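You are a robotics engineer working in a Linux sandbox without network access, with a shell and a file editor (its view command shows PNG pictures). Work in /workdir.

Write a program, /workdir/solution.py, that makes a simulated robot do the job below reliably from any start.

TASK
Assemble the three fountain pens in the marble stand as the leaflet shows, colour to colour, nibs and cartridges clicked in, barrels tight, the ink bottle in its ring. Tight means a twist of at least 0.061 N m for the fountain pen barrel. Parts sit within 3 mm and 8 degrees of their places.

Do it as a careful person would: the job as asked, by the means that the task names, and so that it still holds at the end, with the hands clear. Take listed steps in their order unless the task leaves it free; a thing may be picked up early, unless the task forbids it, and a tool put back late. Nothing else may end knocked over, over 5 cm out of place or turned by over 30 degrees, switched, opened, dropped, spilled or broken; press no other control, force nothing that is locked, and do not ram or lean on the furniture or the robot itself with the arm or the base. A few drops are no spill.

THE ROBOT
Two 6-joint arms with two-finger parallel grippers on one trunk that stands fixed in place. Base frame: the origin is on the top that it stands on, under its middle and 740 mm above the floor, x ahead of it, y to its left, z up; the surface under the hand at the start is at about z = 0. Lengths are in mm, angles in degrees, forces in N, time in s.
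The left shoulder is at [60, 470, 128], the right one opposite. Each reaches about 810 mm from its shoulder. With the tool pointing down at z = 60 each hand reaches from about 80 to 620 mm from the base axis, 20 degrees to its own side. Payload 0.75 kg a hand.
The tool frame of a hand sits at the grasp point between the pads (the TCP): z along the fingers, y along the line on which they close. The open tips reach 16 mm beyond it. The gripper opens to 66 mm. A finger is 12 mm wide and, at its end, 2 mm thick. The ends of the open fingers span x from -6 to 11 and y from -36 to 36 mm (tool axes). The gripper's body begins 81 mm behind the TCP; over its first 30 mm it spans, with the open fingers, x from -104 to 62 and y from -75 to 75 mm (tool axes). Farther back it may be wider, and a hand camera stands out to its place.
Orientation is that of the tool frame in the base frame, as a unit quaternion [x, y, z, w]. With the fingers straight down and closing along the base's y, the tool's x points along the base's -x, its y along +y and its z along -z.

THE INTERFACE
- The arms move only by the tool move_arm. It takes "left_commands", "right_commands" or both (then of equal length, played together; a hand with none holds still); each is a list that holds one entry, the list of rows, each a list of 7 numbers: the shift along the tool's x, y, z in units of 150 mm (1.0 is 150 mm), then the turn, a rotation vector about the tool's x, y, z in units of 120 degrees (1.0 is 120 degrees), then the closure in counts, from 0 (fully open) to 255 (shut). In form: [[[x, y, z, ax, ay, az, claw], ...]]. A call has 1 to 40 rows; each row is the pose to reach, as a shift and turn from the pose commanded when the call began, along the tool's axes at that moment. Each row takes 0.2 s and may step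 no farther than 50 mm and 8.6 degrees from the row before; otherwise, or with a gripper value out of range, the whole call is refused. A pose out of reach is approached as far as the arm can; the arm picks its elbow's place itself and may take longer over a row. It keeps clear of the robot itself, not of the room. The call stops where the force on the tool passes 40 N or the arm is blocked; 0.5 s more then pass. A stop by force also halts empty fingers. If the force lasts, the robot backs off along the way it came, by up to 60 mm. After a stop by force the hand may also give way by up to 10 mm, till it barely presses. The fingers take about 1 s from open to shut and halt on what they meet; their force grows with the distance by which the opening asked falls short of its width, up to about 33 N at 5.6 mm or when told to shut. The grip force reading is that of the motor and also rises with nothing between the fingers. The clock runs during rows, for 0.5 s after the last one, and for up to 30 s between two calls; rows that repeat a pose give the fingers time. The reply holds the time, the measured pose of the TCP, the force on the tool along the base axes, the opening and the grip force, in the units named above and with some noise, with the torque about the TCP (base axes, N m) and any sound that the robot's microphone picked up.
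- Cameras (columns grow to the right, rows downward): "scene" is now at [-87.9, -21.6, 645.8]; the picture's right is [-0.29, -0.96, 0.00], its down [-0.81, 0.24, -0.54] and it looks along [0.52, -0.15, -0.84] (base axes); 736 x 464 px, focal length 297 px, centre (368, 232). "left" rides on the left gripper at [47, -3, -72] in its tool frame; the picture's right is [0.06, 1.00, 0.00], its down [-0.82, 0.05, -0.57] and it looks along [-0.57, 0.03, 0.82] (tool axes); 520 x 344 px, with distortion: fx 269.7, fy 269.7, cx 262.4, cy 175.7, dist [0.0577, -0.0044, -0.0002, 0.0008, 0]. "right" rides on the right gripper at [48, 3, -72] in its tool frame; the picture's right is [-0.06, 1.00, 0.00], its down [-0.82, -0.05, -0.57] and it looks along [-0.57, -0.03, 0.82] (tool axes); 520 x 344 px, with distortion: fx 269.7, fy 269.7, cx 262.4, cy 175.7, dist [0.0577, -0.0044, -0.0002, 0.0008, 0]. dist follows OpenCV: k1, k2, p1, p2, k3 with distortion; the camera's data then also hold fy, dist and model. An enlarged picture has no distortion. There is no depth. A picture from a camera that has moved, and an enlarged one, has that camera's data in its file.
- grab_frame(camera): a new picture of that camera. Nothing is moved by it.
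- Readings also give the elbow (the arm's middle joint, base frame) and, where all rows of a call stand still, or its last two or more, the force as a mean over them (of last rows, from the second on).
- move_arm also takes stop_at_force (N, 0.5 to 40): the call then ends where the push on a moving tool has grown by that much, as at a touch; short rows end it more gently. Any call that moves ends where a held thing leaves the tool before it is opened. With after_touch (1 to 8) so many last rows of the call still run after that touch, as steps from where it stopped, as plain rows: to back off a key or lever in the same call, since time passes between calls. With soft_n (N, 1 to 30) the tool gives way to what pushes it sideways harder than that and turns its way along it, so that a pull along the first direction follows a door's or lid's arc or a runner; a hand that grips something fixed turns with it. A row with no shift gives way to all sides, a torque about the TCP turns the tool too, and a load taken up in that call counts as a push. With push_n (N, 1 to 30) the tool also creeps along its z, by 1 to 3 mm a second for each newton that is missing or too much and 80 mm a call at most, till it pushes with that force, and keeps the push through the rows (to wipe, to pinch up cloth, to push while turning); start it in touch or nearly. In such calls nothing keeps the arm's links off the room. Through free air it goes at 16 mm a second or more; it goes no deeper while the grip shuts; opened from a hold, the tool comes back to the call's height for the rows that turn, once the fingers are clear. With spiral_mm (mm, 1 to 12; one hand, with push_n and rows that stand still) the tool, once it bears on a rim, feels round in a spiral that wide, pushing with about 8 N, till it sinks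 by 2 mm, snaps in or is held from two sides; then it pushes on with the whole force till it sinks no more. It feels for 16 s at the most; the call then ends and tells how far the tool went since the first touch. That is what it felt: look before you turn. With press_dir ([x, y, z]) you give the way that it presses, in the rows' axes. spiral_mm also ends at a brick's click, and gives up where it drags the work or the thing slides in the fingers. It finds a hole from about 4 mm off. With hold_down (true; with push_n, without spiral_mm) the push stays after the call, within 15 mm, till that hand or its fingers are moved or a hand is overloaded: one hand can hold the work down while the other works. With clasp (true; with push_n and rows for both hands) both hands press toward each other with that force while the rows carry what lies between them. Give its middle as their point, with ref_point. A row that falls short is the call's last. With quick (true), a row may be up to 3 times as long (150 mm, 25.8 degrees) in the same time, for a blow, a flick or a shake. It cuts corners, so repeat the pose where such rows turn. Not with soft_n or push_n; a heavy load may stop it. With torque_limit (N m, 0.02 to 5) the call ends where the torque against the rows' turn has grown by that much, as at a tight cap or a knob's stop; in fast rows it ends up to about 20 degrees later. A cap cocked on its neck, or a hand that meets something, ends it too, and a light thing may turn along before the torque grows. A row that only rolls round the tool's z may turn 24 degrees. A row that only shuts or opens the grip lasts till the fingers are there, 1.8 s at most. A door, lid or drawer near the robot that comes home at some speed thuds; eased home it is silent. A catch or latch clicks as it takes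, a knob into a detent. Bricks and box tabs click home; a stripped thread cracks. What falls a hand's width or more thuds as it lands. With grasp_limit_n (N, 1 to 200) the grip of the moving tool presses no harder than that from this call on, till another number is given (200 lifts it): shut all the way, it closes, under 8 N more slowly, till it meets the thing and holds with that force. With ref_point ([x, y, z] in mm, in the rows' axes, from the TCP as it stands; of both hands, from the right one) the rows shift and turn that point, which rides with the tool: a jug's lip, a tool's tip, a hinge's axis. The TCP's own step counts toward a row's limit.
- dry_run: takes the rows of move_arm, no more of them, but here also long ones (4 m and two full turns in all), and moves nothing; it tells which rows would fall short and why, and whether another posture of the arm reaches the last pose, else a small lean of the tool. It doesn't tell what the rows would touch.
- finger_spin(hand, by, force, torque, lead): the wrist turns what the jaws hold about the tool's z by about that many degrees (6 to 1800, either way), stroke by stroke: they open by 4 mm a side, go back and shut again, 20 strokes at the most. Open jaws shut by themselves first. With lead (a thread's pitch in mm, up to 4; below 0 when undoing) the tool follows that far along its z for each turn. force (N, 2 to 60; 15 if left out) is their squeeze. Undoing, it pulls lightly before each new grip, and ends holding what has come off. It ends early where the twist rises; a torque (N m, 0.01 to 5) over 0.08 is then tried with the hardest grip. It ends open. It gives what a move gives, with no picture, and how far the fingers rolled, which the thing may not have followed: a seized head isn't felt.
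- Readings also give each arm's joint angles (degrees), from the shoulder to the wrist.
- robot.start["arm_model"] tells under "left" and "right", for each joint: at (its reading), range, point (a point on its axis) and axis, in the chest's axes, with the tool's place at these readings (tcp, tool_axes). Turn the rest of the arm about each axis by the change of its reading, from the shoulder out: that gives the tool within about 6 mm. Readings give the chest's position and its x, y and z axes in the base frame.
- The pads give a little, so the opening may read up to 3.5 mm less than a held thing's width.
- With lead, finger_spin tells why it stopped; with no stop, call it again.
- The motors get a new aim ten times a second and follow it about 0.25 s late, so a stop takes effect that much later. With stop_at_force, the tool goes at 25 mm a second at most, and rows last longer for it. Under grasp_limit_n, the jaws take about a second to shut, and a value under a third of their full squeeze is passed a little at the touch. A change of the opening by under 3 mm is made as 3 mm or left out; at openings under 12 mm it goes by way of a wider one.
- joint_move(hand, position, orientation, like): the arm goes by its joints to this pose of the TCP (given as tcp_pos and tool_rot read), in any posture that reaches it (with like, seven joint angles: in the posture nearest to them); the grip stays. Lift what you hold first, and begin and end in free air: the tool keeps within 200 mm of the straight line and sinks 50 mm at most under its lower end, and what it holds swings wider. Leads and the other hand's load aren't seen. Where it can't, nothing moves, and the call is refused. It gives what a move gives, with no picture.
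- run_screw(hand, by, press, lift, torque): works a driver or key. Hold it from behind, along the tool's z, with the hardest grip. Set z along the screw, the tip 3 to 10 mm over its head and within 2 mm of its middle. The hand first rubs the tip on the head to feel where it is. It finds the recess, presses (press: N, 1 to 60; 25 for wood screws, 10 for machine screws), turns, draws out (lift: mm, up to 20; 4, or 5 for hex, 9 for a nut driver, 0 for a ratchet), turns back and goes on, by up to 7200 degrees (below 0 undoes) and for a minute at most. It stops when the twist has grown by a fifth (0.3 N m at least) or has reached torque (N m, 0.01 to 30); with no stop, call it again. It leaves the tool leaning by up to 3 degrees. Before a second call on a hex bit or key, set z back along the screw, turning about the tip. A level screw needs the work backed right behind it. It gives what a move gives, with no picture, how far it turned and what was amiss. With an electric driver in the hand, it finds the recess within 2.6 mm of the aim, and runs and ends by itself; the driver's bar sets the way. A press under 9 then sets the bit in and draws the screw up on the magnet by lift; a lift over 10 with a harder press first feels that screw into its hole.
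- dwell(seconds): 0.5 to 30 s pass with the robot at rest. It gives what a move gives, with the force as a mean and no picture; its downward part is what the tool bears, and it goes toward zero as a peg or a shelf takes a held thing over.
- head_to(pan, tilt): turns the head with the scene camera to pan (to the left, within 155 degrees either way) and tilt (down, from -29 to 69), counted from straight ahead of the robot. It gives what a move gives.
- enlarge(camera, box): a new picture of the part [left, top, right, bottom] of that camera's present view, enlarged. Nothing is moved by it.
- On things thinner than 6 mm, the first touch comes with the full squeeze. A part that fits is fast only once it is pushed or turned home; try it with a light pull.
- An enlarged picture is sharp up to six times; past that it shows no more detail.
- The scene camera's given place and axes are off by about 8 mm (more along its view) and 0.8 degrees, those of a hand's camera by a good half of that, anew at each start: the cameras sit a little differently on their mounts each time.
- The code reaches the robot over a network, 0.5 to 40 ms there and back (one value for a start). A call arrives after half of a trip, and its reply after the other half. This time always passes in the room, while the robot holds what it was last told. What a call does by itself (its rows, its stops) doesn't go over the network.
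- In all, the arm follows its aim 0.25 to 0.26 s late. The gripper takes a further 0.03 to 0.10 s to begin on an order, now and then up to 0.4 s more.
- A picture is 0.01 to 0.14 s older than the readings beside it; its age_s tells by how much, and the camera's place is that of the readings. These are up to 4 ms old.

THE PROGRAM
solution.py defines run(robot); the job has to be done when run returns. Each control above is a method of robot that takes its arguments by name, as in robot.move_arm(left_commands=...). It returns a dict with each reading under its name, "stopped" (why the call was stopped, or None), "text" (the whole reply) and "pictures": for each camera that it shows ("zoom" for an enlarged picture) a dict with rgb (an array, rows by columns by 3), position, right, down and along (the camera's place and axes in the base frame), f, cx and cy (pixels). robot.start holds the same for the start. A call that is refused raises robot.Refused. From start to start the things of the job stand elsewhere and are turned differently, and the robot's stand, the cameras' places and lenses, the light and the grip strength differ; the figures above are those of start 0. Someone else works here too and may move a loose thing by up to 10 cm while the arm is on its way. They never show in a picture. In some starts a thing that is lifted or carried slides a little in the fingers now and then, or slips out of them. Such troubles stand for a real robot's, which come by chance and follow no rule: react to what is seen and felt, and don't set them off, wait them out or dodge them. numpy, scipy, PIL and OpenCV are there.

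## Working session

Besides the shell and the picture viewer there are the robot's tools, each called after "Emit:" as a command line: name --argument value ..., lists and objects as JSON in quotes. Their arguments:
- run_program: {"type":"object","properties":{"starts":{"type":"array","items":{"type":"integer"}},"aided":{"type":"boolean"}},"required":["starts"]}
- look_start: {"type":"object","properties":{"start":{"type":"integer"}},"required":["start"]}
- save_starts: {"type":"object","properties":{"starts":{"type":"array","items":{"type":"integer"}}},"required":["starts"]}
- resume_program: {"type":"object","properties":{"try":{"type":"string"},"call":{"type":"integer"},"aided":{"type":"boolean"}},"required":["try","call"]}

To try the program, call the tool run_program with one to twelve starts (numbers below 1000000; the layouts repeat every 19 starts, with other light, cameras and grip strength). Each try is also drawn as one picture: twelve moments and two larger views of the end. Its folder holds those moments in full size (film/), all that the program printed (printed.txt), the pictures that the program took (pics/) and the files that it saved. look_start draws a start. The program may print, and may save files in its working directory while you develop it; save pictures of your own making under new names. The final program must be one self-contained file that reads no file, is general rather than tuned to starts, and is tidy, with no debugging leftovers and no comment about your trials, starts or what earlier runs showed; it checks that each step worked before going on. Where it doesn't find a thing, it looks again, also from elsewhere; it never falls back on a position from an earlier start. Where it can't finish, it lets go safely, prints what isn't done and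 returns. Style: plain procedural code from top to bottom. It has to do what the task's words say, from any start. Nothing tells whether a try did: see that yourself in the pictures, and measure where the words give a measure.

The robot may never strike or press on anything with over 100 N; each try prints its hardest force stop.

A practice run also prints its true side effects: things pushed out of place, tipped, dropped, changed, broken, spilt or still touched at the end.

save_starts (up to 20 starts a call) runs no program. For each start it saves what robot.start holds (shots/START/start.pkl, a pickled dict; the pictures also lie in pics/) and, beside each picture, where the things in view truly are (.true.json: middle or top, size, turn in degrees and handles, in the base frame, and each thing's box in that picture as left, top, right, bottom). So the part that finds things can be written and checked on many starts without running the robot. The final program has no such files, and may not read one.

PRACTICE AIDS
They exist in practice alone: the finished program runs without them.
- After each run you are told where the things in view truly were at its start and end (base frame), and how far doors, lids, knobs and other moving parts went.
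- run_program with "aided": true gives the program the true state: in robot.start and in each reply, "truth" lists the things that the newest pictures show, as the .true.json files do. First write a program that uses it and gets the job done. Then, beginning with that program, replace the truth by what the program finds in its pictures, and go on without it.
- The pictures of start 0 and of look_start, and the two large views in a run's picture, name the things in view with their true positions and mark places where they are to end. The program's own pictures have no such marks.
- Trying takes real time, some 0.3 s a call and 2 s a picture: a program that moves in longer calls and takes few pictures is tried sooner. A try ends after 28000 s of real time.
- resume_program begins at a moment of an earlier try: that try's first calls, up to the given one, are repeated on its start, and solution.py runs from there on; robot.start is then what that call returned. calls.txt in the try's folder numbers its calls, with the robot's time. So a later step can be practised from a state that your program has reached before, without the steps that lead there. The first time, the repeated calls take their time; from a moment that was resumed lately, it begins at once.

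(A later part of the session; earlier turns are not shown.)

```bash
cd /workdir && ls -la . src && cat build.sh && cat src/a_geometry.py src/b_shapes.py
```

```text
.:
total 184
drwxr-xr-x 10 agent agent  4096 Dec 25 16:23 .
drwxr-xr-x 22 root  root   4096 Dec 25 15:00 ..
drwxr-xr-x  2 agent agent  4096 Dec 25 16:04 __pycache__
-rw-r--r--  1 agent agent  1603 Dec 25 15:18 ba.py
-rwxr-xr-x  1 agent agent   102 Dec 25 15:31 build.sh
-rw-r--r--  1 agent agent  1310 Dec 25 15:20 exp.py
-rw-r--r--  1 agent agent   185 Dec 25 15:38 lib.py
-rw-r--r--  1 agent agent  2388 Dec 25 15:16 m1.py
-rw-r--r--  1 agent agent   563 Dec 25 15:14 m2.py
-rw-r--r--  1 agent agent  1321 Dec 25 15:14 m3.py
-rw-r--r--  1 agent agent  2223 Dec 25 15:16 m4.py
-rw-r--r--  1 agent agent  2369 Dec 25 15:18 m5.py
-rw-r--r--  1 agent agent  1377 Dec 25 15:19 m6.py
-rw-r--r--  1 agent agent  1783 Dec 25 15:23 m7.py
-rw-r--r--  1 agent agent   730 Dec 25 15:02 mont.py
-rw-r--r--  1 agent agent   600 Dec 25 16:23 p1.py
drwxr-xr-x  2 agent agent  4096 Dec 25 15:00 pics
drwxr-xr-x 39 agent agent  4096 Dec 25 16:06 runs
-rw-r--r--  1 agent agent  1218 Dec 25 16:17 s1.py
-rw-r--r--  1 agent agent   416 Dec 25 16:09 s2.py
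-rw-r--r--  1 agent agent  1085 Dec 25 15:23 shapes0.py
drwxr-xr-x 21 agent agent  4096 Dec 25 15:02 shots
-rw-r--r--  1 agent agent 39431 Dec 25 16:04 solution.py
drwxr-xr-x  2 agent agent  4096 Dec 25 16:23 src
drwxr-xr-x  2 agent agent  4096 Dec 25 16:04 src_ctx2
drwxr-xr-x  3 agent agent  4096 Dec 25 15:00 start0
-rw-r--r--  1 agent agent   598 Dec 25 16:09 sv.py
-rw-r--r--  1 agent agent  1273 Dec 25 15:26 t1.py
-rw-r--r--  1 agent agent  1429 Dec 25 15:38 t2.py
-rw-r--r--  1 agent agent   910 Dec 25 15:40 t3.py
-rw-r--r--  1 agent agent  3952 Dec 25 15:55 t4.py
drwxr-xr-x  2 agent agent  4096 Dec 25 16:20 tmp
-rw-r--r--  1 agent agent 11445 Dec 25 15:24 vis0.py
-rw-r--r--  1 agent agent  3948 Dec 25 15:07 xlib.py

src:
total 88
drwxr-xr-x  2 agent agent 4096 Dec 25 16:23 .
drwxr-xr-x 10 agent agent 4096 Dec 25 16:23 ..
-rw-r--r--  1 agent agent 2009 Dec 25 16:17 a_geometry.py
-rw-r--r--  1 agent agent 7883 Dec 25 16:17 b_shapes.py
-rw-r--r--  1 agent agent 9595 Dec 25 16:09 c_fit.py
-rw-r--r--  1 agent agent 7060 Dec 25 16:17 d_arm.py
-rw-r--r--  1 agent agent 3223 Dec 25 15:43 dbg.py
-rw-r--r--  1 agent agent 6263 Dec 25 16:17 e_look.py
-rw-r--r--  1 agent agent 5447 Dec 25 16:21 f_plan.py
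-rw-r--r--  1 agent agent 8602 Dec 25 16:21 g_find.py
-rw-r--r--  1 agent agent 2709 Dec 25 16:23 h_hands.py
-rw-r--r--  1 agent agent 5930 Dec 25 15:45 x0.py
-rw-r--r--  1 agent agent  637 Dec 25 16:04 x1.py
#!/bin/sh
cd /workdir/src; cat [a-k]_*.py "$@" > ../solution.py; python3 -m py_compile ../solution.py
"""Assembles three fountain pens in the marble stand and sets the ink bottle in its ring.

Things are found with the head camera and measured with the hand cameras, by fitting
the outline of a known shape to the edges in a picture. Lengths are in mm, angles in
degrees, and poses are 4 x 4 matrices. A part's origin is the middle of its lower end.
"""
from itertools import combinations, product

import cv2
import numpy as np
from numpy.linalg import inv, norm
from scipy.spatial.transform import Rotation


class Setback(Exception):
    """A step did not work and has to be tried again."""


# ---------------------------------------------------------------- poses

def shift(x=0.0, y=0.0, z=0.0):
    pose = np.eye(4)
    pose[:3, 3] = x, y, z
    return pose


def turn(x=0.0, y=0.0, z=0.0):
    pose = np.eye(4)
    pose[:3, :3] = cv2.Rodrigues(np.radians(np.array([x, y, z], float)))[0]
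    return pose


def to_twist(pose):
    """A pose as six numbers: its shift and its rotation vector."""
    return np.r_[pose[:3, 3], Rotation.from_matrix(pose[:3, :3]).as_rotvec(degrees=True)]


def from_twist(twist):
    return shift(*twist[:3]) @ turn(*twist[3:])


def apply(pose, points):
    return np.asarray(points, float) @ pose[:3, :3].T + pose[:3, 3]


def unit(vectors):
    return vectors / np.maximum(norm(vectors, axis=-1, keepdims=True), 1e-9)


def turn_between(a, b):
    """The shortest turn that takes direction a to direction b."""
    axis = np.cross(a, b)
    return turn(*unit(axis) * np.degrees(np.arctan2(norm(axis), np.dot(a, b))))


def lean_of(pose):
    return np.degrees(np.arccos(np.clip(pose[2, 2], -1, 1)))


def heading_of(vector):
    return np.degrees(np.arctan2(vector[1], vector[0]))


def upright(pose, height, pivot=0.0):
    """A pose set straight at a height, by a turn about a point on its axis."""
    return shift(*apply(pose, (0, 0, pivot))[:2], height) @ turn(z=heading_of(pose[:3, 0]))


def ramp(x, low, high):
    return np.clip((x - low) / (high - low), 0, 1)


# ---------------------------------------------------------------- shapes
# A shape has triangles, which hide what lies behind them, and short pieces of edge:
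# point, direction, the two faces' normals, their materials, mark, length.
# An edge with a mark shows even where it is not part of the silhouette.

RED, BLUE, YELLOW, BRASS, MARBLE, BLACK, WHITE, PLAIN = range(8)
COLOURS = {RED: 'red', BLUE: 'blue', YELLOW: 'yellow'}


def lathe(profile, sides=72, creases=(), ribs=False):
    """A turned or six-sided solid. Profile rows: radius, height, material up to the next row."""
    def ring(radius, height, count):
        angle = (np.arange(count + 1) + 0.5) * 2 * np.pi / count
        radius = radius / np.cos(np.pi / count) if count == 6 else radius
        return np.c_[radius * np.cos(angle), radius * np.sin(angle), np.full(count + 1, height)]

    def add(a, b, normal1, normal2, material1, material2, mark):
        length = norm(b[0] - a[0])
        pieces = max(1, round(length))
        rest = np.tile([material1, material2, mark, length / pieces], (sides, 1))
        for along in (np.arange(pieces) + 0.5) / pieces:
            edges.append(np.c_[a + (b - a) * along, (b - a) / length, normal1, normal2, rest])

    edges, triangles, before = [], [], None
    angle = (np.arange(sides) + 1.0) * 2 * np.pi / sides
    for i, ((r0, z0, material), (r1, z1, _)) in enumerate(zip(profile, profile[1:])):
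        normal = unit(np.c_[(z1 - z0) * np.cos(angle), (z1 - z0) * np.sin(angle), np.full(sides, r0 - r1)])
        low, high = ring(r0, z0, sides), ring(r1, z1, sides)
        if before and r0 > 0:
            add(low[:-1], low[1:], before[0], normal, before[1], material, before[1] != material or i in creases)
        if z1 != z0 and min(r0, r1) > 0:
            add(low[:-1], high[:-1], np.roll(normal, 1, 0), normal, material, material, ribs and z1 > z0)
        low, high = ring(r0, z0, min(sides, 18)), ring(r1, z1, min(sides, 18))
        triangles += [np.stack([low[:-1], low[1:], high[1:]], 1), np.stack([low[:-1], high[1:], high[:-1]], 1)]
        before = normal, material
    return {'edges': np.vstack(edges), 'triangles': np.vstack(triangles)}


def loft(low, high, material):
    """A solid between two rectangles, each given as x from, x to, y from, y to, z."""
    corners = np.array([p for a, b, c, d, z in (low, high) for p in ((a, c, z), (b, c, z), (b, d, z), (a, d, z))], float)
    faces = [(3, 2, 1, 0), (4, 5, 6, 7)] + [(i, (i + 1) % 4, (i + 1) % 4 + 4, i + 4) for i in range(4)]
    normals, edges = {}, []
    for face in faces:
        for i in range(4):
            normals[face[i - 1], face[i]] = unit(np.cross(corners[face[2]] - corners[face[0]], corners[face[3]] - corners[face[1]]))
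    for (i, j), normal in normals.items():
        if i < j:
            side = corners[j] - corners[i]
            pieces = max(1, round(norm(side)))
            edges += [[*(corners[i] + side * along), *unit(side), *normal, *normals[j, i], material, material, 0, norm(side) / pieces]
                      for along in (np.arange(pieces) + 0.5) / pieces]
    return {'edges': np.array(edges), 'triangles': corners[[t for a, b, c, d in faces for t in ((a, b, c), (a, c, d))]]}


def placed(shape, pose):
    edges = shape['edges'].copy()
    edges[:, :3] = apply(pose, edges[:, :3])
    for k in (3, 6, 9):
        edges[:, k:k + 3] = edges[:, k:k + 3] @ pose[:3, :3].T
    return {'edges': edges, 'triangles': apply(pose, shape['triangles'])}


def above(shape, height):
    return {**shape, 'edges': shape['edges'][shape['edges'][:, 2] >= height]}


def joined(shapes):
    return {key: np.vstack([shape[key] for shape in shapes]) for key in ('edges', 'triangles')}


SLAB_TOP = 24.05
SOCKETS = {RED: (-80.2, 5.87), BLUE: (-28.2, 5.87), YELLOW: (23.8, 5.87)}
RING = (81.9, 0.0)

# hold: where the fingers take a part, and width: how thick it is there. home and seat: the height of its lower end at
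# first and at last, and how deep it then sits in something. entry: how far above its seat it meets what takes it.
PARTS = {'cap': {'length': 58, 'radius': 9, 'hold': 43, 'width': 16, 'home': (0, 0), 'seat': (24, 24), 'entry': 24},
         'nib': {'length': 64, 'radius': 7.7, 'hold': 52, 'width': 15, 'home': (12, 42), 'seat': (40, 42), 'entry': 42},
         'cartridge': {'length': 38, 'radius': 3.6, 'hold': 31, 'width': 7.2, 'home': (18, 14), 'seat': (92, 12), 'entry': 12},
         'barrel': {'length': 77, 'radius': 7.7, 'hold': 54, 'width': 15.3, 'home': (18, 14), 'seat': (92, 0), 'entry': 38},
         'bottle': {'length': 53, 'radius': 22, 'hold': 46, 'width': 26.4, 'home': (0, 0), 'seat': (24, 8), 'entry': 8}}


def stand_shape():
    top = SLAB_TOP
    socket = lathe([(13, top, MARBLE), (12.02, top, BRASS), (12.02, 48, BRASS), (10.44, 48, BRASS), (8.62, 46, BRASS), (8.62, top, BRASS)], 6, (2, 3))
    ring = lathe([(27, top, MARBLE), (25.82, top, BRASS), (25.82, 32.07, BRASS), (22.71, 32.07, BRASS), (22.71, top, MARBLE), (21.7, top, MARBLE)])
    pieces = [loft((-117.2, 117.2, -41.55, 41.55, 2.7), (-117.2, 117.2, -41.55, 41.55, top), MARBLE), placed(ring, shift(*RING))]
    for colour, (x, y) in SOCKETS.items():
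        dot = lathe([(8, top + 0.2, MARBLE), (6.95, top + 0.2, colour), (0, top + 0.2, colour)], 36)
        pieces += [placed(socket, shift(x, y)), placed(dot, shift(x, -26.17))]
    return joined(pieces)


def part_shape(kind, c):
    if kind == 'cap':
        return joined([lathe([(0, 0, c), (6.45, 0, c), (8.02, 1.4, c), (8.02, 58, c), (6.1, 58, c)], 6, (3,), True),
                       lathe([(6.9, 58, c), (6.6, 58, c), (5.75, 57.3, c), (5.75, 40, c)], creases=(1, 2))])
    if kind == 'nib':
        return lathe([(0, 19.6, BLACK), (4.32, 19.6, BLACK), (5.41, 41.9, c), (7.76, 41.9, c), (7.35, 51.9, c), (5.55, 51.9, BLACK),
                      (5.55, 62.6, BLACK), (4.83, 64, BLACK), (4, 63.2, c), (4, 52, c)], creases=(4, 7))
    if kind == 'cartridge':
        return lathe([(0, 0, c), (2.3, 0, c), (3.62, 3.2, c), (3.62, 31, WHITE), (3.62, 35, c), (3.62, 36, c), (2.95, 38, c), (0, 38, c)], creases=(6,))
    if kind == 'barrel':
        return lathe([(5.8, 0, c), (7.7, 0, BRASS), (7.7, 2.7, c), (7.66, 49.5, c), (6.62, 73, c), (4.85, 77, c), (0, 77, c)], creases=(5,))
    return lathe([(0, 0, PLAIN), (21, 0, PLAIN), (22, 1, PLAIN), (22, 9.6, WHITE), (22, 25.1, BLACK), (22, 28.9, BLACK), (18.7, 35.2, BLACK),
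                  (13.2, 37.5, BLACK), (13.2, 52.4, BLACK), (12.6, 53, BLACK), (0, 53, BLACK)])


def finger_section(z):
    """A finger's cut at a tool z: x from, x to, and from how far to how far behind its pad."""
    tip, root = np.array([-1.14, 8.63, -0.11, 2.22]), np.array([-17.48, 17.91, 4.51, 22.38])
    return tip + (root - tip) * (15.94 - z) / 45.94


def finger_shape(width):
    """Both fingers in the tool frame. Only their front part has edges to measure."""
    def finger(z):
        a, b, c, d = finger_section(z)
        return (a, b, width / 2 + c, width / 2 + d, z), (a, b, -width / 2 - d, -width / 2 - c, z)

    return above(joined([loft(root, tip, BLACK) for root, tip in zip(finger(-65), finger(15.94))]), -25)


def new_thing(kind, colour=None, **facts):
    """rest is the height at which it stands upright, sunk how deep it sits in something, on what it moves with."""
    thing = {'kind': kind, 'colour': colour, 'shape': None, 'pose': None, 'grip': None, 'rest': 0, 'sunk': 0, 'on': None, 'length': 0}
    if kind in PARTS:
        thing.update(PARTS[kind], shape=part_shape(kind, colour), rest=PARTS[kind]['home'][0], sunk=PARTS[kind]['home'][1])
    return {**thing, **facts}


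def put_thing(cell, thing, pose):
    """Gives a thing a new pose; what sits on it goes along."""
    for other in cell['things']:
        if other['on'] is thing:
            put_thing(cell, other, pose @ inv(thing['pose']) @ other['pose'])
    thing['pose'] = pose
```

```bash
cd /workdir && cat src/c_fit.py src/d_arm.py
```

```text
# ---------------------------------------------------------------- fitting shapes to pictures

NOTHING = np.zeros((0, 3, 3))
WOOD = np.array([0.24, 0.32, 4.8])
STAGES = ((3, False), (2, False), (1, False), (0.6, False), (0.3, True), (0.2, True))


def tones(rgb):
    """Red over green, green over blue, and brightness, as logarithms."""
    log = np.log(cv2.GaussianBlur(rgb.astype(np.float32), (0, 0), 1.0) + 10)
    return np.dstack([log[..., 0] - log[..., 1], log[..., 1] - log[..., 2], log.mean(2)])


def colour_cast(shot):
    """How far a camera and the light shift the tones, told from the wooden top."""
    values = tones(shot['rgb']).reshape(-1, 3)
    wood = values[(np.abs(values - WOOD) < [0.15, 0.18, 0.6]).all(1)]
    return np.median(wood, axis=0) - WOOD if len(wood) > 1000 else np.zeros(3)


def prepare(shot, cast):
    """A picture, with a map for each material of how much every pixel looks like it."""
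    rgb = shot['rgb'].astype(np.float32)
    a, b, light = np.moveaxis(tones(rgb) - cast, -1, 0)
    maps = [ramp(a - 0.7 * np.maximum(b, 0), 0.1, 0.55),
            ramp(-b - 0.3 * a, -0.1, 0.3),
            ramp(b - np.maximum(a - 0.3, 0), 0.4, 0.95),
            ramp(b, 0.1, 0.5),
            ramp(np.hypot(a - 0.03, b - 0.03), 0.35, 0.1),
            ramp(np.hypot(a, b), 0.35, 0.15) * ramp(light, 4.6, 4.0),
            ramp(np.hypot(a - 0.05, b - 0.05), 0.4, 0.15) * ramp(light, 3.9, 4.4)]
    return {'f': shot['f'], 'centre': np.array([shot['cx'], shot['cy']]) - 0.5, 'pose': camera_of(shot),
            'rgb': cv2.GaussianBlur(rgb, (0, 0), 0.7), 'maps': np.stack(maps).astype(np.float32)}


def camera_of(shot):
    u, _, v = np.linalg.svd(np.array([shot['right'], shot['down'], shot['along']]).T)
    pose = shift(*shot['position'])
    pose[:3, :3] = u @ v
    return pose


def pixels(picture, points):
    return points[..., :2] / points[..., 2:] * picture['f'] + picture['centre']


def sample(image, where):
    where = where.astype(np.float32)
    return cv2.remap(image, where[..., 0], where[..., 1], cv2.INTER_LINEAR, borderMode=cv2.BORDER_REPLICATE)


def hidden(points, triangles):
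    """Which points lie behind one of the triangles, seen from the origin."""
    a, b, c = triangles.transpose(1, 0, 2)
    volume = (np.cross(a, b) * c).sum(1)
    a, b, c, volume = (v[volume < -1e-6] for v in (a, b, c, volume))
    u, v, w = points @ np.cross(a, b).T, points @ np.cross(b, c).T, points @ np.cross(c, a).T
    return ((u < 0) & (v < 0) & (w < 0) & ((u + v + w) * 0.994 < volume)).any(1)


def chosen(table, keep):
    return {key: column[keep] for key, column in table.items()}


def outline(shape, pose, blockers):
    """The edge points that a camera at the origin sees of a shape."""
    edges = shape['edges']
    ray = unit(inv(pose)[:3, 3] - edges[:, :3])
    facing1, facing2 = (ray * edges[:, 6:9]).sum(1), (ray * edges[:, 9:12]).sum(1)
    rim = (facing1 > 0) != (facing2 > 0)
    keep = rim | ((edges[:, 14] > 0) & (np.minimum(facing1, facing2) > 0.08))
    edges, ray, rim, first = edges[keep], ray[keep], rim[keep], facing1[keep] > 0
    outward = np.where(rim[:, None], edges[:, 6:9] + edges[:, 9:12], np.cross(edges[:, 6:9], edges[:, 3:6]))
    side = np.cross(ray, edges[:, 3:6])
    seen_length = norm(side, axis=1)
    side = unit(side * np.sign((side * outward).sum(1))[:, None]) @ pose[:3, :3].T
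    points = apply(pose, edges[:, :3])
    triangles = np.vstack([apply(pose, shape['triangles']), blockers])
    visible = (points[:, 2] > 20) & (seen_length > 0.15) & ~hidden(points + 0.3 * side * rim[:, None], triangles)
    return chosen({'point': edges[:, :3], 'normal': unit(side[:, :2]), 'weight': edges[:, 15] * seen_length, 'index': np.flatnonzero(keep),
                   'inner': np.where(first, edges[:, 12], edges[:, 13]).astype(int),
                   'outer': np.where(rim, -1, edges[:, 13]).astype(int)}, visible)


def in_picture(picture, marks, pose, by_material):
    where = pixels(picture, apply(pose, marks['point']))
    keep = ((where > 4) & (where < np.array(picture['rgb'].shape[1::-1]) - 5)).all(1)
    if by_material:
        keep &= (marks['inner'] != marks['outer']) & (marks['inner'] != PLAIN)
    return chosen({**marks, 'pixel': where}, keep)


def edge_strength(picture, marks, reach, fine):
    """How much of an edge there is along each mark's normal, in half pixels out to reach."""
    steps = np.arange(-2 * reach - 3, 2 * reach + 4) / 2
    where = marks['pixel'][:, None] + steps[None, :, None] * marks['normal'][:, None]
    if fine:
        tangent = (marks['normal'][:, ::-1] * [1, -1])[:, None]
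        colour = sum(sample(picture['rgb'], where + k * tangent) for k in (-1.5, 0, 1.5)) / 3
        change = colour[:, 4:-2] - colour[:, 2:-4]
        level = np.median(colour.mean(2), axis=1, keepdims=True) + 30
        return 6 * np.sqrt(0.3 * change.mean(2) ** 2 + 2 * change.var(2)) / level
    strength = np.zeros((len(where), 4 * reach + 1), np.float32)
    for material in range(PLAIN):
        sign = ((marks['inner'] == material) * 1.0 - (marks['outer'] == material)) / np.where(marks['outer'] >= 0, 2, 1)
        if sign.any():
            likeness = sample(picture['maps'][material], where[sign != 0])
            strength[sign != 0] += (likeness[:, :-6] - likeness[:, 6:]) * sign[sign != 0, None]
    return strength


def find_edges(picture, marks, reach, fine):
    """Adds to the marks where the nearest clear edge lies, and how clear it is."""
    strength = edge_strength(picture, marks, reach, fine)
    steps = np.arange(-2 * reach, 2 * reach + 1) / 2
    peak = np.zeros(strength.shape, bool)
    peak[:, 1:-1] = (strength[:, 1:-1] >= strength[:, :-2]) & (strength[:, 1:-1] > strength[:, 2:])
    score = np.where(peak, np.minimum(strength, 0.7) * np.exp(-0.7 * (steps / reach) ** 2), 0)
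    rows, best = np.arange(len(score)), np.clip(score.argmax(1), 1, len(steps) - 2)
    a, b, c = (strength[rows, best + k] for k in (-1, 0, 1))
    offset = steps[best] + 0.5 * np.clip(0.5 * (a - c) / np.minimum(a - 2 * b + c, -1e-6), -0.5, 0.5)
    return {**marks, 'aim': (marks['pixel'] * marks['normal']).sum(1) + offset, 'clear': ramp(score[rows, best], 0.07, 0.3)}


def misfit(picture, marks, pose):
    """The marks' distances from their edges, and how a twist of the pose changes them."""
    points = apply(pose, marks['point'])
    normal, depth = marks['normal'], points[:, 2:]
    slope = np.c_[normal, -(normal * points[:, :2] / depth).sum(1)] * picture['f'] / depth @ pose[:3, :3]
    return marks['aim'] - (pixels(picture, points) * normal).sum(1), np.c_[slope, np.radians(np.cross(marks['point'], slope))]


def slide_onto(picture, shape, pose, blockers, reach):
    """Slides a shape across the picture, by up to reach pixels, to where its colours fit best. Also gives how well."""
    marks = in_picture(picture, outline(shape, pose, blockers), pose, True)
    if len(marks['point']) < 10:
        return pose, 0.0
    stride = max(1.5, reach / 22)
    steps = np.arange(-reach, reach + 1, stride)
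    offsets = np.stack(np.meshgrid(steps, steps), -1).reshape(-1, 2)
    marks = chosen(marks, slice(None, None, 1 + len(marks['point']) // 400))
    score = np.zeros(len(offsets))
    for material in np.unique(marks['inner']):
        some = chosen(marks, marks['inner'] == material)
        where, across = some['pixel'][:, None] + offsets, max(2, stride) * some['normal'][:, None]
        score += some['weight'] @ (sample(picture['maps'][material], where - across) - sample(picture['maps'][material], where + across))
    middle = apply(pose, marks['point'].mean(0))
    middle = middle / middle[2]
    best = (score * (1 - 0.15 * (norm(offsets, axis=1) / reach) ** 2)).argmax()
    return turn_between(middle, middle + np.r_[offsets[best] / picture['f'], 0]) @ pose, score[best] / marks['weight'].sum()


def fit(views, expected, spread, start, stages=STAGES):
    """Fits one pose, in the camera's frame, to views of (picture, shape, blockers).

    spread is the covariance of the twist from the expected pose. Returns the pose, its
    covariance, and the share and length of the outline that lies on edges.
    """
    pose, prior = start, inv(spread)
    information, on_edge, length = prior, 0.0, 0.0
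    for reach_mm, fine in stages:
        found = []
        for picture, shape, blockers in views:
            marks = in_picture(picture, outline(shape, pose, blockers), pose, not fine)
            if len(marks['point']):
                depth = np.median(apply(pose, marks['point'])[:, 2])
                reach = max(2 if fine else 3, round(reach_mm * picture['f'] / depth))
                found.append((picture, find_edges(picture, marks, reach, fine), reach))
        for tolerance in (0.6, 0.4, 0.3, 0.25):
            information, pull, on_edge, length = prior.copy(), -prior @ to_twist(inv(expected) @ pose), 0.0, 0.0
            for picture, marks, reach in found:
                miss, slope = misfit(picture, marks, pose)
                scale = max(0.5, reach * tolerance)
                weight = 0.25 * marks['clear'] * marks['weight'] / (scale + miss ** 2 / scale) ** 2
                information += slope.T @ (slope * weight[:, None])
                pull += slope.T @ (weight * miss)
                on_edge += marks['weight'] @ ((np.abs(miss) < max(1.0, 0.35 * reach)) & (marks['clear'] > 0.3))
                length += marks['weight'].sum()
            pose = pose @ from_twist(np.linalg.solve(information, pull))
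    return {'pose': pose, 'spread': inv(information), 'match': on_edge / max(length, 1e-6), 'length': length}


# ---------------------------------------------------------------- the arms
# The readings come from the motors. An arm's 'error' holds what truly has to be added
# to its six joints and to its shoulder's place; every look at a known thing refines it.

UPPER_ARM, UPPER_ARM_BEND, FOREARM, HAND = 305.85, 11.227, 300.0, 199.7
JOINT_RANGE = np.array([[-165, -95, 12, -160, 14, -168], [165, 66, 170, 160, 121, 168]])
STIFFNESS = np.array([43, 265, 227, 10, 37, 10.4])  # N m per radian


def new_arm(name, start):
    side = 1 if name == 'left' else -1
    arm = {'name': name, 'side': side, 'shoulder': np.array([60.0, 470.0 * side, 128.0]), 'claw': 0, 'load': None,
           'error': np.zeros(9), 'spread': np.diag(np.array([1, 1, 1, 2.5, 2.5, 2.5, 3, 3, 3.0]) ** 2)}
    arm['aim'] = read_pose(start, arm)
    arm['mount'] = arm['stated_mount'] = inv(arm['aim']) @ camera_of(start['pictures'][name])
    return arm


def links(arm, q):
    """Elbow, wrist and tool pose at these joint angles."""
    base = shift(*arm['shoulder']) @ turn(z=q[0])
    elbow = base @ turn(y=q[1] + UPPER_ARM_BEND) @ shift(z=UPPER_ARM)
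    wrist = elbow @ turn(y=q[2] - UPPER_ARM_BEND) @ shift(z=FOREARM)
    return elbow[:3, 3], wrist[:3, 3], wrist @ turn(z=q[3]) @ turn(y=q[4]) @ turn(z=q[5]) @ shift(z=HAND)


def joints(arm, pose):
    """Joint angles for a tool pose; beyond reach, those of the stretched arm."""
    x, y, z = pose[:3, 3] - HAND * pose[:3, 2] - arm['shoulder']
    span = np.sqrt(x * x + y * y + z * z)
    heading, slope = np.degrees(np.arctan2([y, np.hypot(x, y)], [x, z]))
    excess = UPPER_ARM ** 2 - FOREARM ** 2
    raised, lowered = np.degrees(np.arccos(np.clip([(span ** 2 + excess) / (2 * UPPER_ARM * span), (span ** 2 - excess) / (2 * FOREARM * span)], -1, 1)))
    m = (turn(z=heading) @ turn(y=slope + lowered))[:3, :3].T @ pose[:3, :3]
    wrist = np.degrees([np.arctan2(m[1, 2], m[0, 2]), np.arccos(np.clip(m[2, 2], -1, 1)), np.arctan2(m[2, 1], -m[2, 0])])
    return np.r_[heading, slope - raised - UPPER_ARM_BEND, raised + lowered + UPPER_ARM_BEND, wrist]


def reserve(arm, pose):
    """How many degrees a pose leaves to the nearest joint limit; below zero it is out of reach."""
    q = joints(arm, pose)
    return min((q - JOINT_RANGE[0]).min(), (JOINT_RANGE[1] - q).min(), q[2] - UPPER_ARM_BEND - 14)


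def read_pose(readings, arm):
    pose = shift(*readings[arm['name'] + '_tcp_pos'])
    pose[:3, :3] = Rotation.from_quat(readings[arm['name'] + '_tool_rot']).as_matrix()
    return pose


def as_true(arm, pose, error):
    return shift(*error[6:]) @ links(arm, joints(arm, pose) + error[:6])[2]


def as_read(arm, pose):
    return links(arm, joints(arm, shift(*-arm['error'][6:]) @ pose) - arm['error'][:6])[2]


def tool_pose(cell, arm):
    return as_true(arm, read_pose(cell['now'], arm), arm['error'])


def opening(cell, arm):
    return cell['now'][arm['name'] + '_width']


def command(cell, control, **arguments):
    cell['now'] = getattr(cell['robot'], control)(**arguments)
    cell['snaps'] += any(line.startswith('heard') and 'snap' in line for line in cell['now']['text'].splitlines())
    return cell['now']


def play(cell, arm, aims, **options):
    """Sends the tool through these commanded poses."""
    while aims:
        rows = [to_twist(inv(arm['aim']) @ aim) / [150, 150, 150, 120, 120, 120] for aim in aims[:40]]
        count = next((k for k, row in enumerate(rows) if norm(row[3:]) > 1.4), len(rows))
        reply = command(cell, 'move_arm', **{arm['name'] + '_commands': [[[*map(float, row), arm['claw']] for row in rows[:count]]]}, **options)
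        if reply['stopped']:
            arm['aim'] = read_pose(reply, arm)
            raise Setback(f"the {arm['name']} arm stopped: {reply['stopped']}")
        arm['aim'], aims = aims[count - 1], aims[count:]
        if arm['load'] and opening(cell, arm) < 0.5 * arm['load']['width']:
            raise Setback('it left the fingers')


def straight(start, end, stride):
    way = to_twist(inv(start) @ end)
    count = int(max(norm(way[:3]) / stride, norm(way[3:]) / 6)) + 1
    return [start @ from_twist(way * k / count) for k in range(1, count + 1)]


def friction_band(arm, q):
    """The least and the greatest lead of the command over each joint that leave it at rest."""
    _, wrist, tool = links(arm, q)
    reach = norm(((wrist + tool[:3, 3]) / 2 - arm['shoulder'])[:2])
    return np.array([[-0.08, 0.35 - 0.0045 * reach, -0.75, -0.1, -0.15, -0.1], [0.08, 0.38 - 0.0016 * reach, -0.2, 0.1, 0.1, 0.15]])


def follow(cell, arm, path, **options):
    """Takes the tool through true poses, leading each joint by what its friction and load hold back."""
    q = joints(arm, read_pose(cell['now'], arm))
    lead, aims = joints(arm, arm['aim']) - q, [arm['aim']]
    for k, pose in enumerate(path):
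        goal = joints(arm, as_read(arm, pose))
        low, high = friction_band(arm, goal)
        edge = np.where(goal > q, high, low)
        short = (edge - lead) * (goal - q) > 0
        lead = lead + (edge - lead) * np.where(short, ramp(np.abs(goal - q), 0.02, 0.12), 0.4)
        for aim in [q + lead] * (k == 0 and len(path) > 1) + [goal + lead]:
            aims += straight(aims[-1], links(arm, aim)[2], 45)
        q = goal
    play(cell, arm, aims[1:], **options)


def move(cell, arm, pose, stride=10, **options):
    follow(cell, arm, straight(tool_pose(cell, arm), pose, stride), **options)


def relax(cell, arm):
    """Takes off whatever the arm presses or pulls with, and leaves it where it is."""
    q = joints(arm, read_pose(cell['now'], arm))
    play(cell, arm, straight(arm['aim'], links(arm, q + friction_band(arm, q).mean(0))[2], 10))


def press(cell, arm, pose, point, force):
    """Holds the tool at a true pose while one of its points pushes with a force, given in N along the base axes."""
    q = joints(arm, as_read(arm, pose))
    levers = np.array([apply(links(arm, q + e)[2], point) - apply(links(arm, q - e)[2], point) for e in np.eye(6)]) / np.radians(2000)
    give = np.degrees(levers @ force / STIFFNESS)
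    low, high = friction_band(arm, q)
    lead = give + low + (high - low) * ramp(give, -0.1, 0.1)
    play(cell, arm, straight(arm['aim'], links(arm, q + lead)[2], 3))


def lack(cell, arm, pose, point=(0, 0, 0)):
    """How far a point of the tool still is from where a tool pose would have it, along the base axes."""
    return apply(pose, point) - apply(tool_pose(cell, arm), point)


def set_jaws(cell, arm, width, **options):
    arm['claw'] = int(np.clip(255 * (1 - width / 66), 0, 255))
    play(cell, arm, [arm['aim']], **options)
    return opening(cell, arm)


def jump(cell, arm, aim):
    """Goes to a commanded pose by the joints, which also makes the commanded pose known again."""
    like = np.insert(joints(arm, aim) * [-arm['side'], 1, 1, -arm['side'], 1, -arm['side']], 2, 0)
    command(cell, 'joint_move', hand=arm['name'], position=aim[:3, 3].tolist(),
            orientation=Rotation.from_matrix(aim[:3, :3]).as_quat().tolist(), like=like.tolist())
    arm['aim'] = aim
```

```bash
cd /workdir && cat src/e_look.py src/f_plan.py
```

```text
# ---------------------------------------------------------------- looking with the hands

HAND_F, HAND_CENTRE, HAND_SIZE = 272.0, np.array([262.4, 175.7]), np.array([520.0, 344.0])


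def zoom_on(cell, camera, low, high, size):
    """An enlarged picture that holds the box from low to high, at most six times enlarged."""
    part = size * np.clip(((high - low) / size).max(), 1 / 6, 1)
    corner = np.clip((low + high - part) / 2, 0, size - part)
    return prepare(cell['robot'].enlarge(camera=camera, box=[*map(float, corner), *map(float, corner + part)])['pictures']['zoom'], cell['cast'][camera])


def hand_picture(cell, arm, points, margin):
    """A picture of these points in the camera's frame, with a margin in mm around them."""
    depth = np.maximum(points[:, 2:], 30)
    where, margin = points[:, :2] / depth * HAND_F + HAND_CENTRE, margin / depth * HAND_F
    low, high = np.clip((where - margin).min(0), 0, HAND_SIZE), np.clip((where + margin).max(0), 0, HAND_SIZE)
    return zoom_on(cell, arm['name'], low, high, HAND_SIZE)


def find_mount(cell, arm):
    """Finds where the camera sits on the hand from how the fingers look at several openings."""
    views = []
    for width in (66, 40, 18):
        shape = finger_shape(set_jaws(cell, arm, width))
        for points in (shape['edges'][:, :3], shape['edges'][shape['edges'][:, 2] > 0, :3]):
            views.append((hand_picture(cell, arm, apply(inv(arm['mount']), points), 8), shape, NOTHING))
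    expected = inv(arm['stated_mount'])
    lever = twist_map(arm['stated_mount'])
    spread = lever @ np.diag(np.array([4, 4, 10, 0.5, 0.5, 0.5]) ** 2) @ lever.T
    result = fit(views, expected, spread, expected, ((8, False), (6, False), (4, False)) + STAGES)
    arm['mount'] = inv(result['pose'])
    return result


def twist_map(pose):
    """Takes a small twist in a pose's own frame to the frame that the pose is given in."""
    rotation = pose[:3, :3]
    return np.block([[rotation, np.radians(np.cross(pose[:3, 3], rotation.T).T)], [np.zeros((3, 3)), rotation]])


def in_the_way(cell, arm, tool, but):
    """Triangles, in the camera's frame, of the fingers and of the things near its view."""
    found = [apply(inv(arm['mount']), finger_shape(opening(cell, arm) - 1.5)['triangles'])]
    for thing in cell['things']:
        if thing is not but and thing['shape'] and thing['pose'] is not None:
            pose = inv(arm['mount']) @ (thing['grip'] if thing is arm['load'] else inv(tool) @ thing['pose'])
            if pose[2, 3] > 20 and norm(pose[:3, 3]) < 400:
                found.append(apply(pose, thing['shape']['triangles']))
    return np.vstack(found)


def best_fit(picture, shape, expected, spread, blockers, reach, size):
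    """The best of the fits from several starts. A shape whose turn is in doubt is tried at several turns."""
    stages = tuple((mm, False) for mm in (8, 5) if mm < size / 20) + STAGES
    results = []
    for yaw in (-22, -7, 8, 23) if spread[5, 5] > 15 ** 2 else (0,):
        start = slide_onto(picture, shape, expected @ turn(z=yaw), blockers, reach)[0]
        results.append(fit([(picture, shape, blockers)], expected, spread, start, stages))
        if reach < 60:
            results.append(fit([(picture, shape, blockers)], expected, spread, expected @ turn(z=yaw), ((1, True), (0.6, True)) + STAGES[-2:]))
    return max(results, key=lambda result: result['match'])


def measure(cell, arm, shape, expected, spread, blockers):
    """Fits a shape in the hand camera's frame, enlarging further while that helps."""
    points = outline(shape, expected, NOTHING)['point']
    if len(points) < 10:
        return {'match': 0}
    lever = twist_map(inv(shift(*points.mean(0))))[:3]
    doubt = 2.5 * np.sqrt(np.linalg.eigvalsh(lever @ spread @ lever.T)[-1]) + 1
    picture = hand_picture(cell, arm, apply(expected, points), doubt)
    size = np.ptp(points, axis=0).max()
    result = best_fit(picture, shape, expected, spread, blockers, doubt * picture['f'] / max(apply(expected, points.mean(0))[2], 30), size)
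    if doubt > 0.3 * size and picture['f'] < 4 * HAND_F:
        picture = hand_picture(cell, arm, apply(result['pose'], points), 4)
        result = fit([(picture, shape, blockers)], expected, spread, result['pose'], STAGES[1:])
    return {**result, 'reading': picture['pose'] @ inv(arm['stated_mount'])}


def look(cell, arm, thing, doubt):
    """Measures a thing that is not in the hand. The stand also teaches the arm its error.

    doubt gives how far the thing may be off its believed pose, along and about its own axes.
    """
    believed = thing['pose'] if thing['rest'] is None else upright(thing['pose'], thing['rest'], thing['length'] / 2)

    def seen_with(error, reading=read_pose(cell['now'], arm)):
        return inv(as_true(arm, reading, error) @ arm['mount']) @ believed

    expected = seen_with(arm['error'])
    effect = np.array([to_twist(inv(expected) @ seen_with(arm['error'] + 0.01 * e)) / 0.01 for e in np.eye(9)]).T
    spread = effect @ arm['spread'] @ effect.T + np.diag(np.square(doubt))
    result = measure(cell, arm, above(thing['shape'], thing['sunk']), expected, spread, in_the_way(cell, arm, tool_pose(cell, arm), thing))
    if result['match'] < 0.45:
        return False
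    if thing['kind'] == 'stand':
        gain = arm['spread'] @ effect.T @ inv(spread)
        arm['error'] = arm['error'] + gain @ to_twist(inv(seen_with(arm['error'], result['reading'])) @ result['pose'])
        arm['spread'] = arm['spread'] - gain @ (spread - result['spread']) @ gain.T + np.eye(9) * 0.02 ** 2
    put_thing(cell, thing, as_true(arm, result['reading'], arm['error']) @ arm['mount'] @ result['pose'])
    return True


def look_at_load(cell, arm, doubt):
    """Measures how the held part sits in the fingers. doubt is along and about the tool's axes."""
    part = arm['load']
    blockers = apply(inv(arm['mount']), finger_shape(opening(cell, arm) - 1.5)['triangles'])
    lever = twist_map(inv(shift(z=-10) @ part['grip']))
    result = measure(cell, arm, part['shape'], inv(arm['mount']) @ part['grip'], lever @ np.diag(np.square(doubt)) @ lever.T, blockers)
    if result['match'] < 0.45:
        return False
    part['grip'] = arm['mount'] @ result['pose']
    return True


# ---------------------------------------------------------------- room to move
# A solid is a box or a rod: the inverse of its middle's pose, its half sizes, and whether it is round.

def box(pose, low, high):
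    low, high = np.array(low, float), np.array(high, float)
    return inv(pose @ shift(*(low + high) / 2)), (high - low) / 2, False


def rod(pose, radius, low, high):
    return inv(pose @ shift(z=(low + high) / 2)), np.array([radius, (high - low) / 2]), True


FURNITURE = [box(np.eye(4), (-900, -1500, -100), (1500, 1500, 0)), rod(np.eye(4), 50, 0, 30), rod(turn(y=-19), 36, 0, 650),
             rod(shift(60, 470), 120, 0, 25), rod(shift(60, -470), 120, 0, 25), rod(shift(60, 470), 85, 0, 150), rod(shift(60, -470), 85, 0, 150)]


def solids_of(thing):
    pose, kind = thing['pose'], thing['kind']
    if kind == 'stand':
        sockets = [rod(pose @ shift(*place), 13.5, 0, 48) for place in SOCKETS.values()]
        return [box(pose, (-118, -42, 0), (118, 42, SLAB_TOP)), rod(pose @ shift(*RING), 26, 0, 32), *sockets]
    if kind == 'leaflet':
        return [box(pose @ turn(y=24), (-12, -218, 0), (120, 218, 302))]
    if kind == 'holder':
        return [box(pose, (-50, -72, 0), (51, 72, 32)), box(pose, (-50, -72, 0), (-8, 72, thing['length']))]
    return [rod(pose, thing['radius'], 0, thing['length'])]


def obstacles(cell, *but):
    things = [thing for thing in cell['things'] if thing['pose'] is not None and thing['grip'] is None and not any(thing is other for other in but)]
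    return FURNITURE + [solid for thing in things for solid in solids_of(thing)]


def gaps(points, solids):
    """Each point's distance from the nearest solid."""
    least = np.full(points.shape[:-1], np.inf)
    for to_local, half, is_round in solids:
        local = np.abs(apply(to_local, points))
        beyond = (np.stack([np.hypot(local[..., 0], local[..., 1]), local[..., 2]], -1) if is_round else local) - half
        least = np.minimum(least, norm(np.maximum(beyond, 0), axis=-1) + np.minimum(beyond.max(-1), 0))
    return least


def hand_balls(width, load=None):
    """Balls (x, y, z, radius) that cover the hand and its load."""
    balls = [(x, y, z, 6) for x in np.linspace(-104, 62, 13) for y in np.linspace(-75, 75, 12) for z in (-81, -111)
             if z == -81 or x in (-104, 62) or abs(y) == 75]
    balls += [(47, 0, -76, 22), (0, 0, -140, 60), (0, 0, -200, 50)]
    for z in (16, 10, 3, -5, -14, -24, -36, -50, -65):
        a, b, c, d = finger_section(z)
        balls += [(x, side * (width / 2 + y), z, 0) for x in (a, (a + b) / 2, b) for y in (c, d) for side in (-1, 1)]
    if load:
        radius = load['radius']
        balls += [(*apply(load['grip'], (0, 0, z)), radius) for z in np.linspace(radius, load['length'] - radius, 6)]
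    return np.array(balls)


def clearance(arm, poses, balls, solids):
    """The gap that each ball, and the forearm, leaves at each pose."""
    points = []
    for pose in poses:
        elbow, wrist, _ = links(arm, joints(arm, pose))
        points.append(np.vstack([apply(pose, balls[:, :3]), np.linspace(wrist, elbow, 7)[1:5]]))
    return gaps(np.array(points), solids) - np.r_[balls[:, 3], [45] * 4]


def burden(arm, poses, balls, solids):
    """How awkward poses are, by how near they come to the joints' limits and to things. The fingertips need the least room."""
    room = min(reserve(arm, pose) for pose in poses)
    if room < 2:
        return np.inf
    gap = (clearance(arm, poses, balls, solids) * np.r_[1 + 5 * ramp(balls[:, 2], -40, 16), [1] * 4]).min()
    return 3 * ramp(room, 22, 2) ** 2 + 6 * ramp(gap, 25, 2) ** 2 if gap > 2 else np.inf


def joint_path(arm, corners):
    path = []
    for a, b in zip(corners, corners[1:]):
        count = int((np.abs(b - a) / [3.5, 3, 3.5, 5, 5, 5.5]).max()) + 1
        path += [links(arm, a + (b - a) * k / count)[2] for k in range(1, count + 1)]
    return path


def travel(cell, arm, goal):
    """Takes the tool to a pose by its joints, raising the arm on the way as far as it takes to keep clear."""
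    start = tool_pose(cell, arm)
    first, last = joints(arm, start), joints(arm, goal)
    balls, solids = hand_balls(opening(cell, arm), arm['load']), obstacles(cell)
    ends = clearance(arm, [start, goal], balls, solids).min(1)
    best = None
    for raises in sorted(product((0, 6, 14, 26), repeat=2), key=sum):
        path = joint_path(arm, [first, first - [0, raises[0], 0, 0, 0, 0], last - [0, raises[1], 0, 0, 0, 0], last])
        places = np.array(path)[:, :3, 3]
        wanted = np.min([end + 0.25 * norm(places - pose[:3, 3], axis=1) for end, pose in zip(ends, (start, goal))], axis=0)
        high = places[:, 2] - np.min([pose[2, 3] + 0.3 * norm((places - pose[:3, 3])[:, :2], axis=1) for pose in (start, goal)], axis=0).clip(0, 170)
        spare = min((clearance(arm, path, balls, solids).min(1) - np.minimum(wanted, 35)).min() + 4, 0.2 * high.min() + 3)
        if best is None or spare > best[0] + 1:
            best = spare, path
        if spare > 0:
            break
    follow(cell, arm, best[1])


def pointing_down(place, yaw, tilt=0):
    return shift(*place) @ turn(z=yaw) @ turn(y=180 + tilt)


def park(cell, arm):
    """Takes the hand up and back to beside its own base."""
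    home = pointing_down((230, 470 * arm['side'], 330), 0)
    if norm(tool_pose(cell, arm)[:3, 3] - home[:3, 3]) > 50:
        travel(cell, arm, home)
        jump(cell, arm, home)
```

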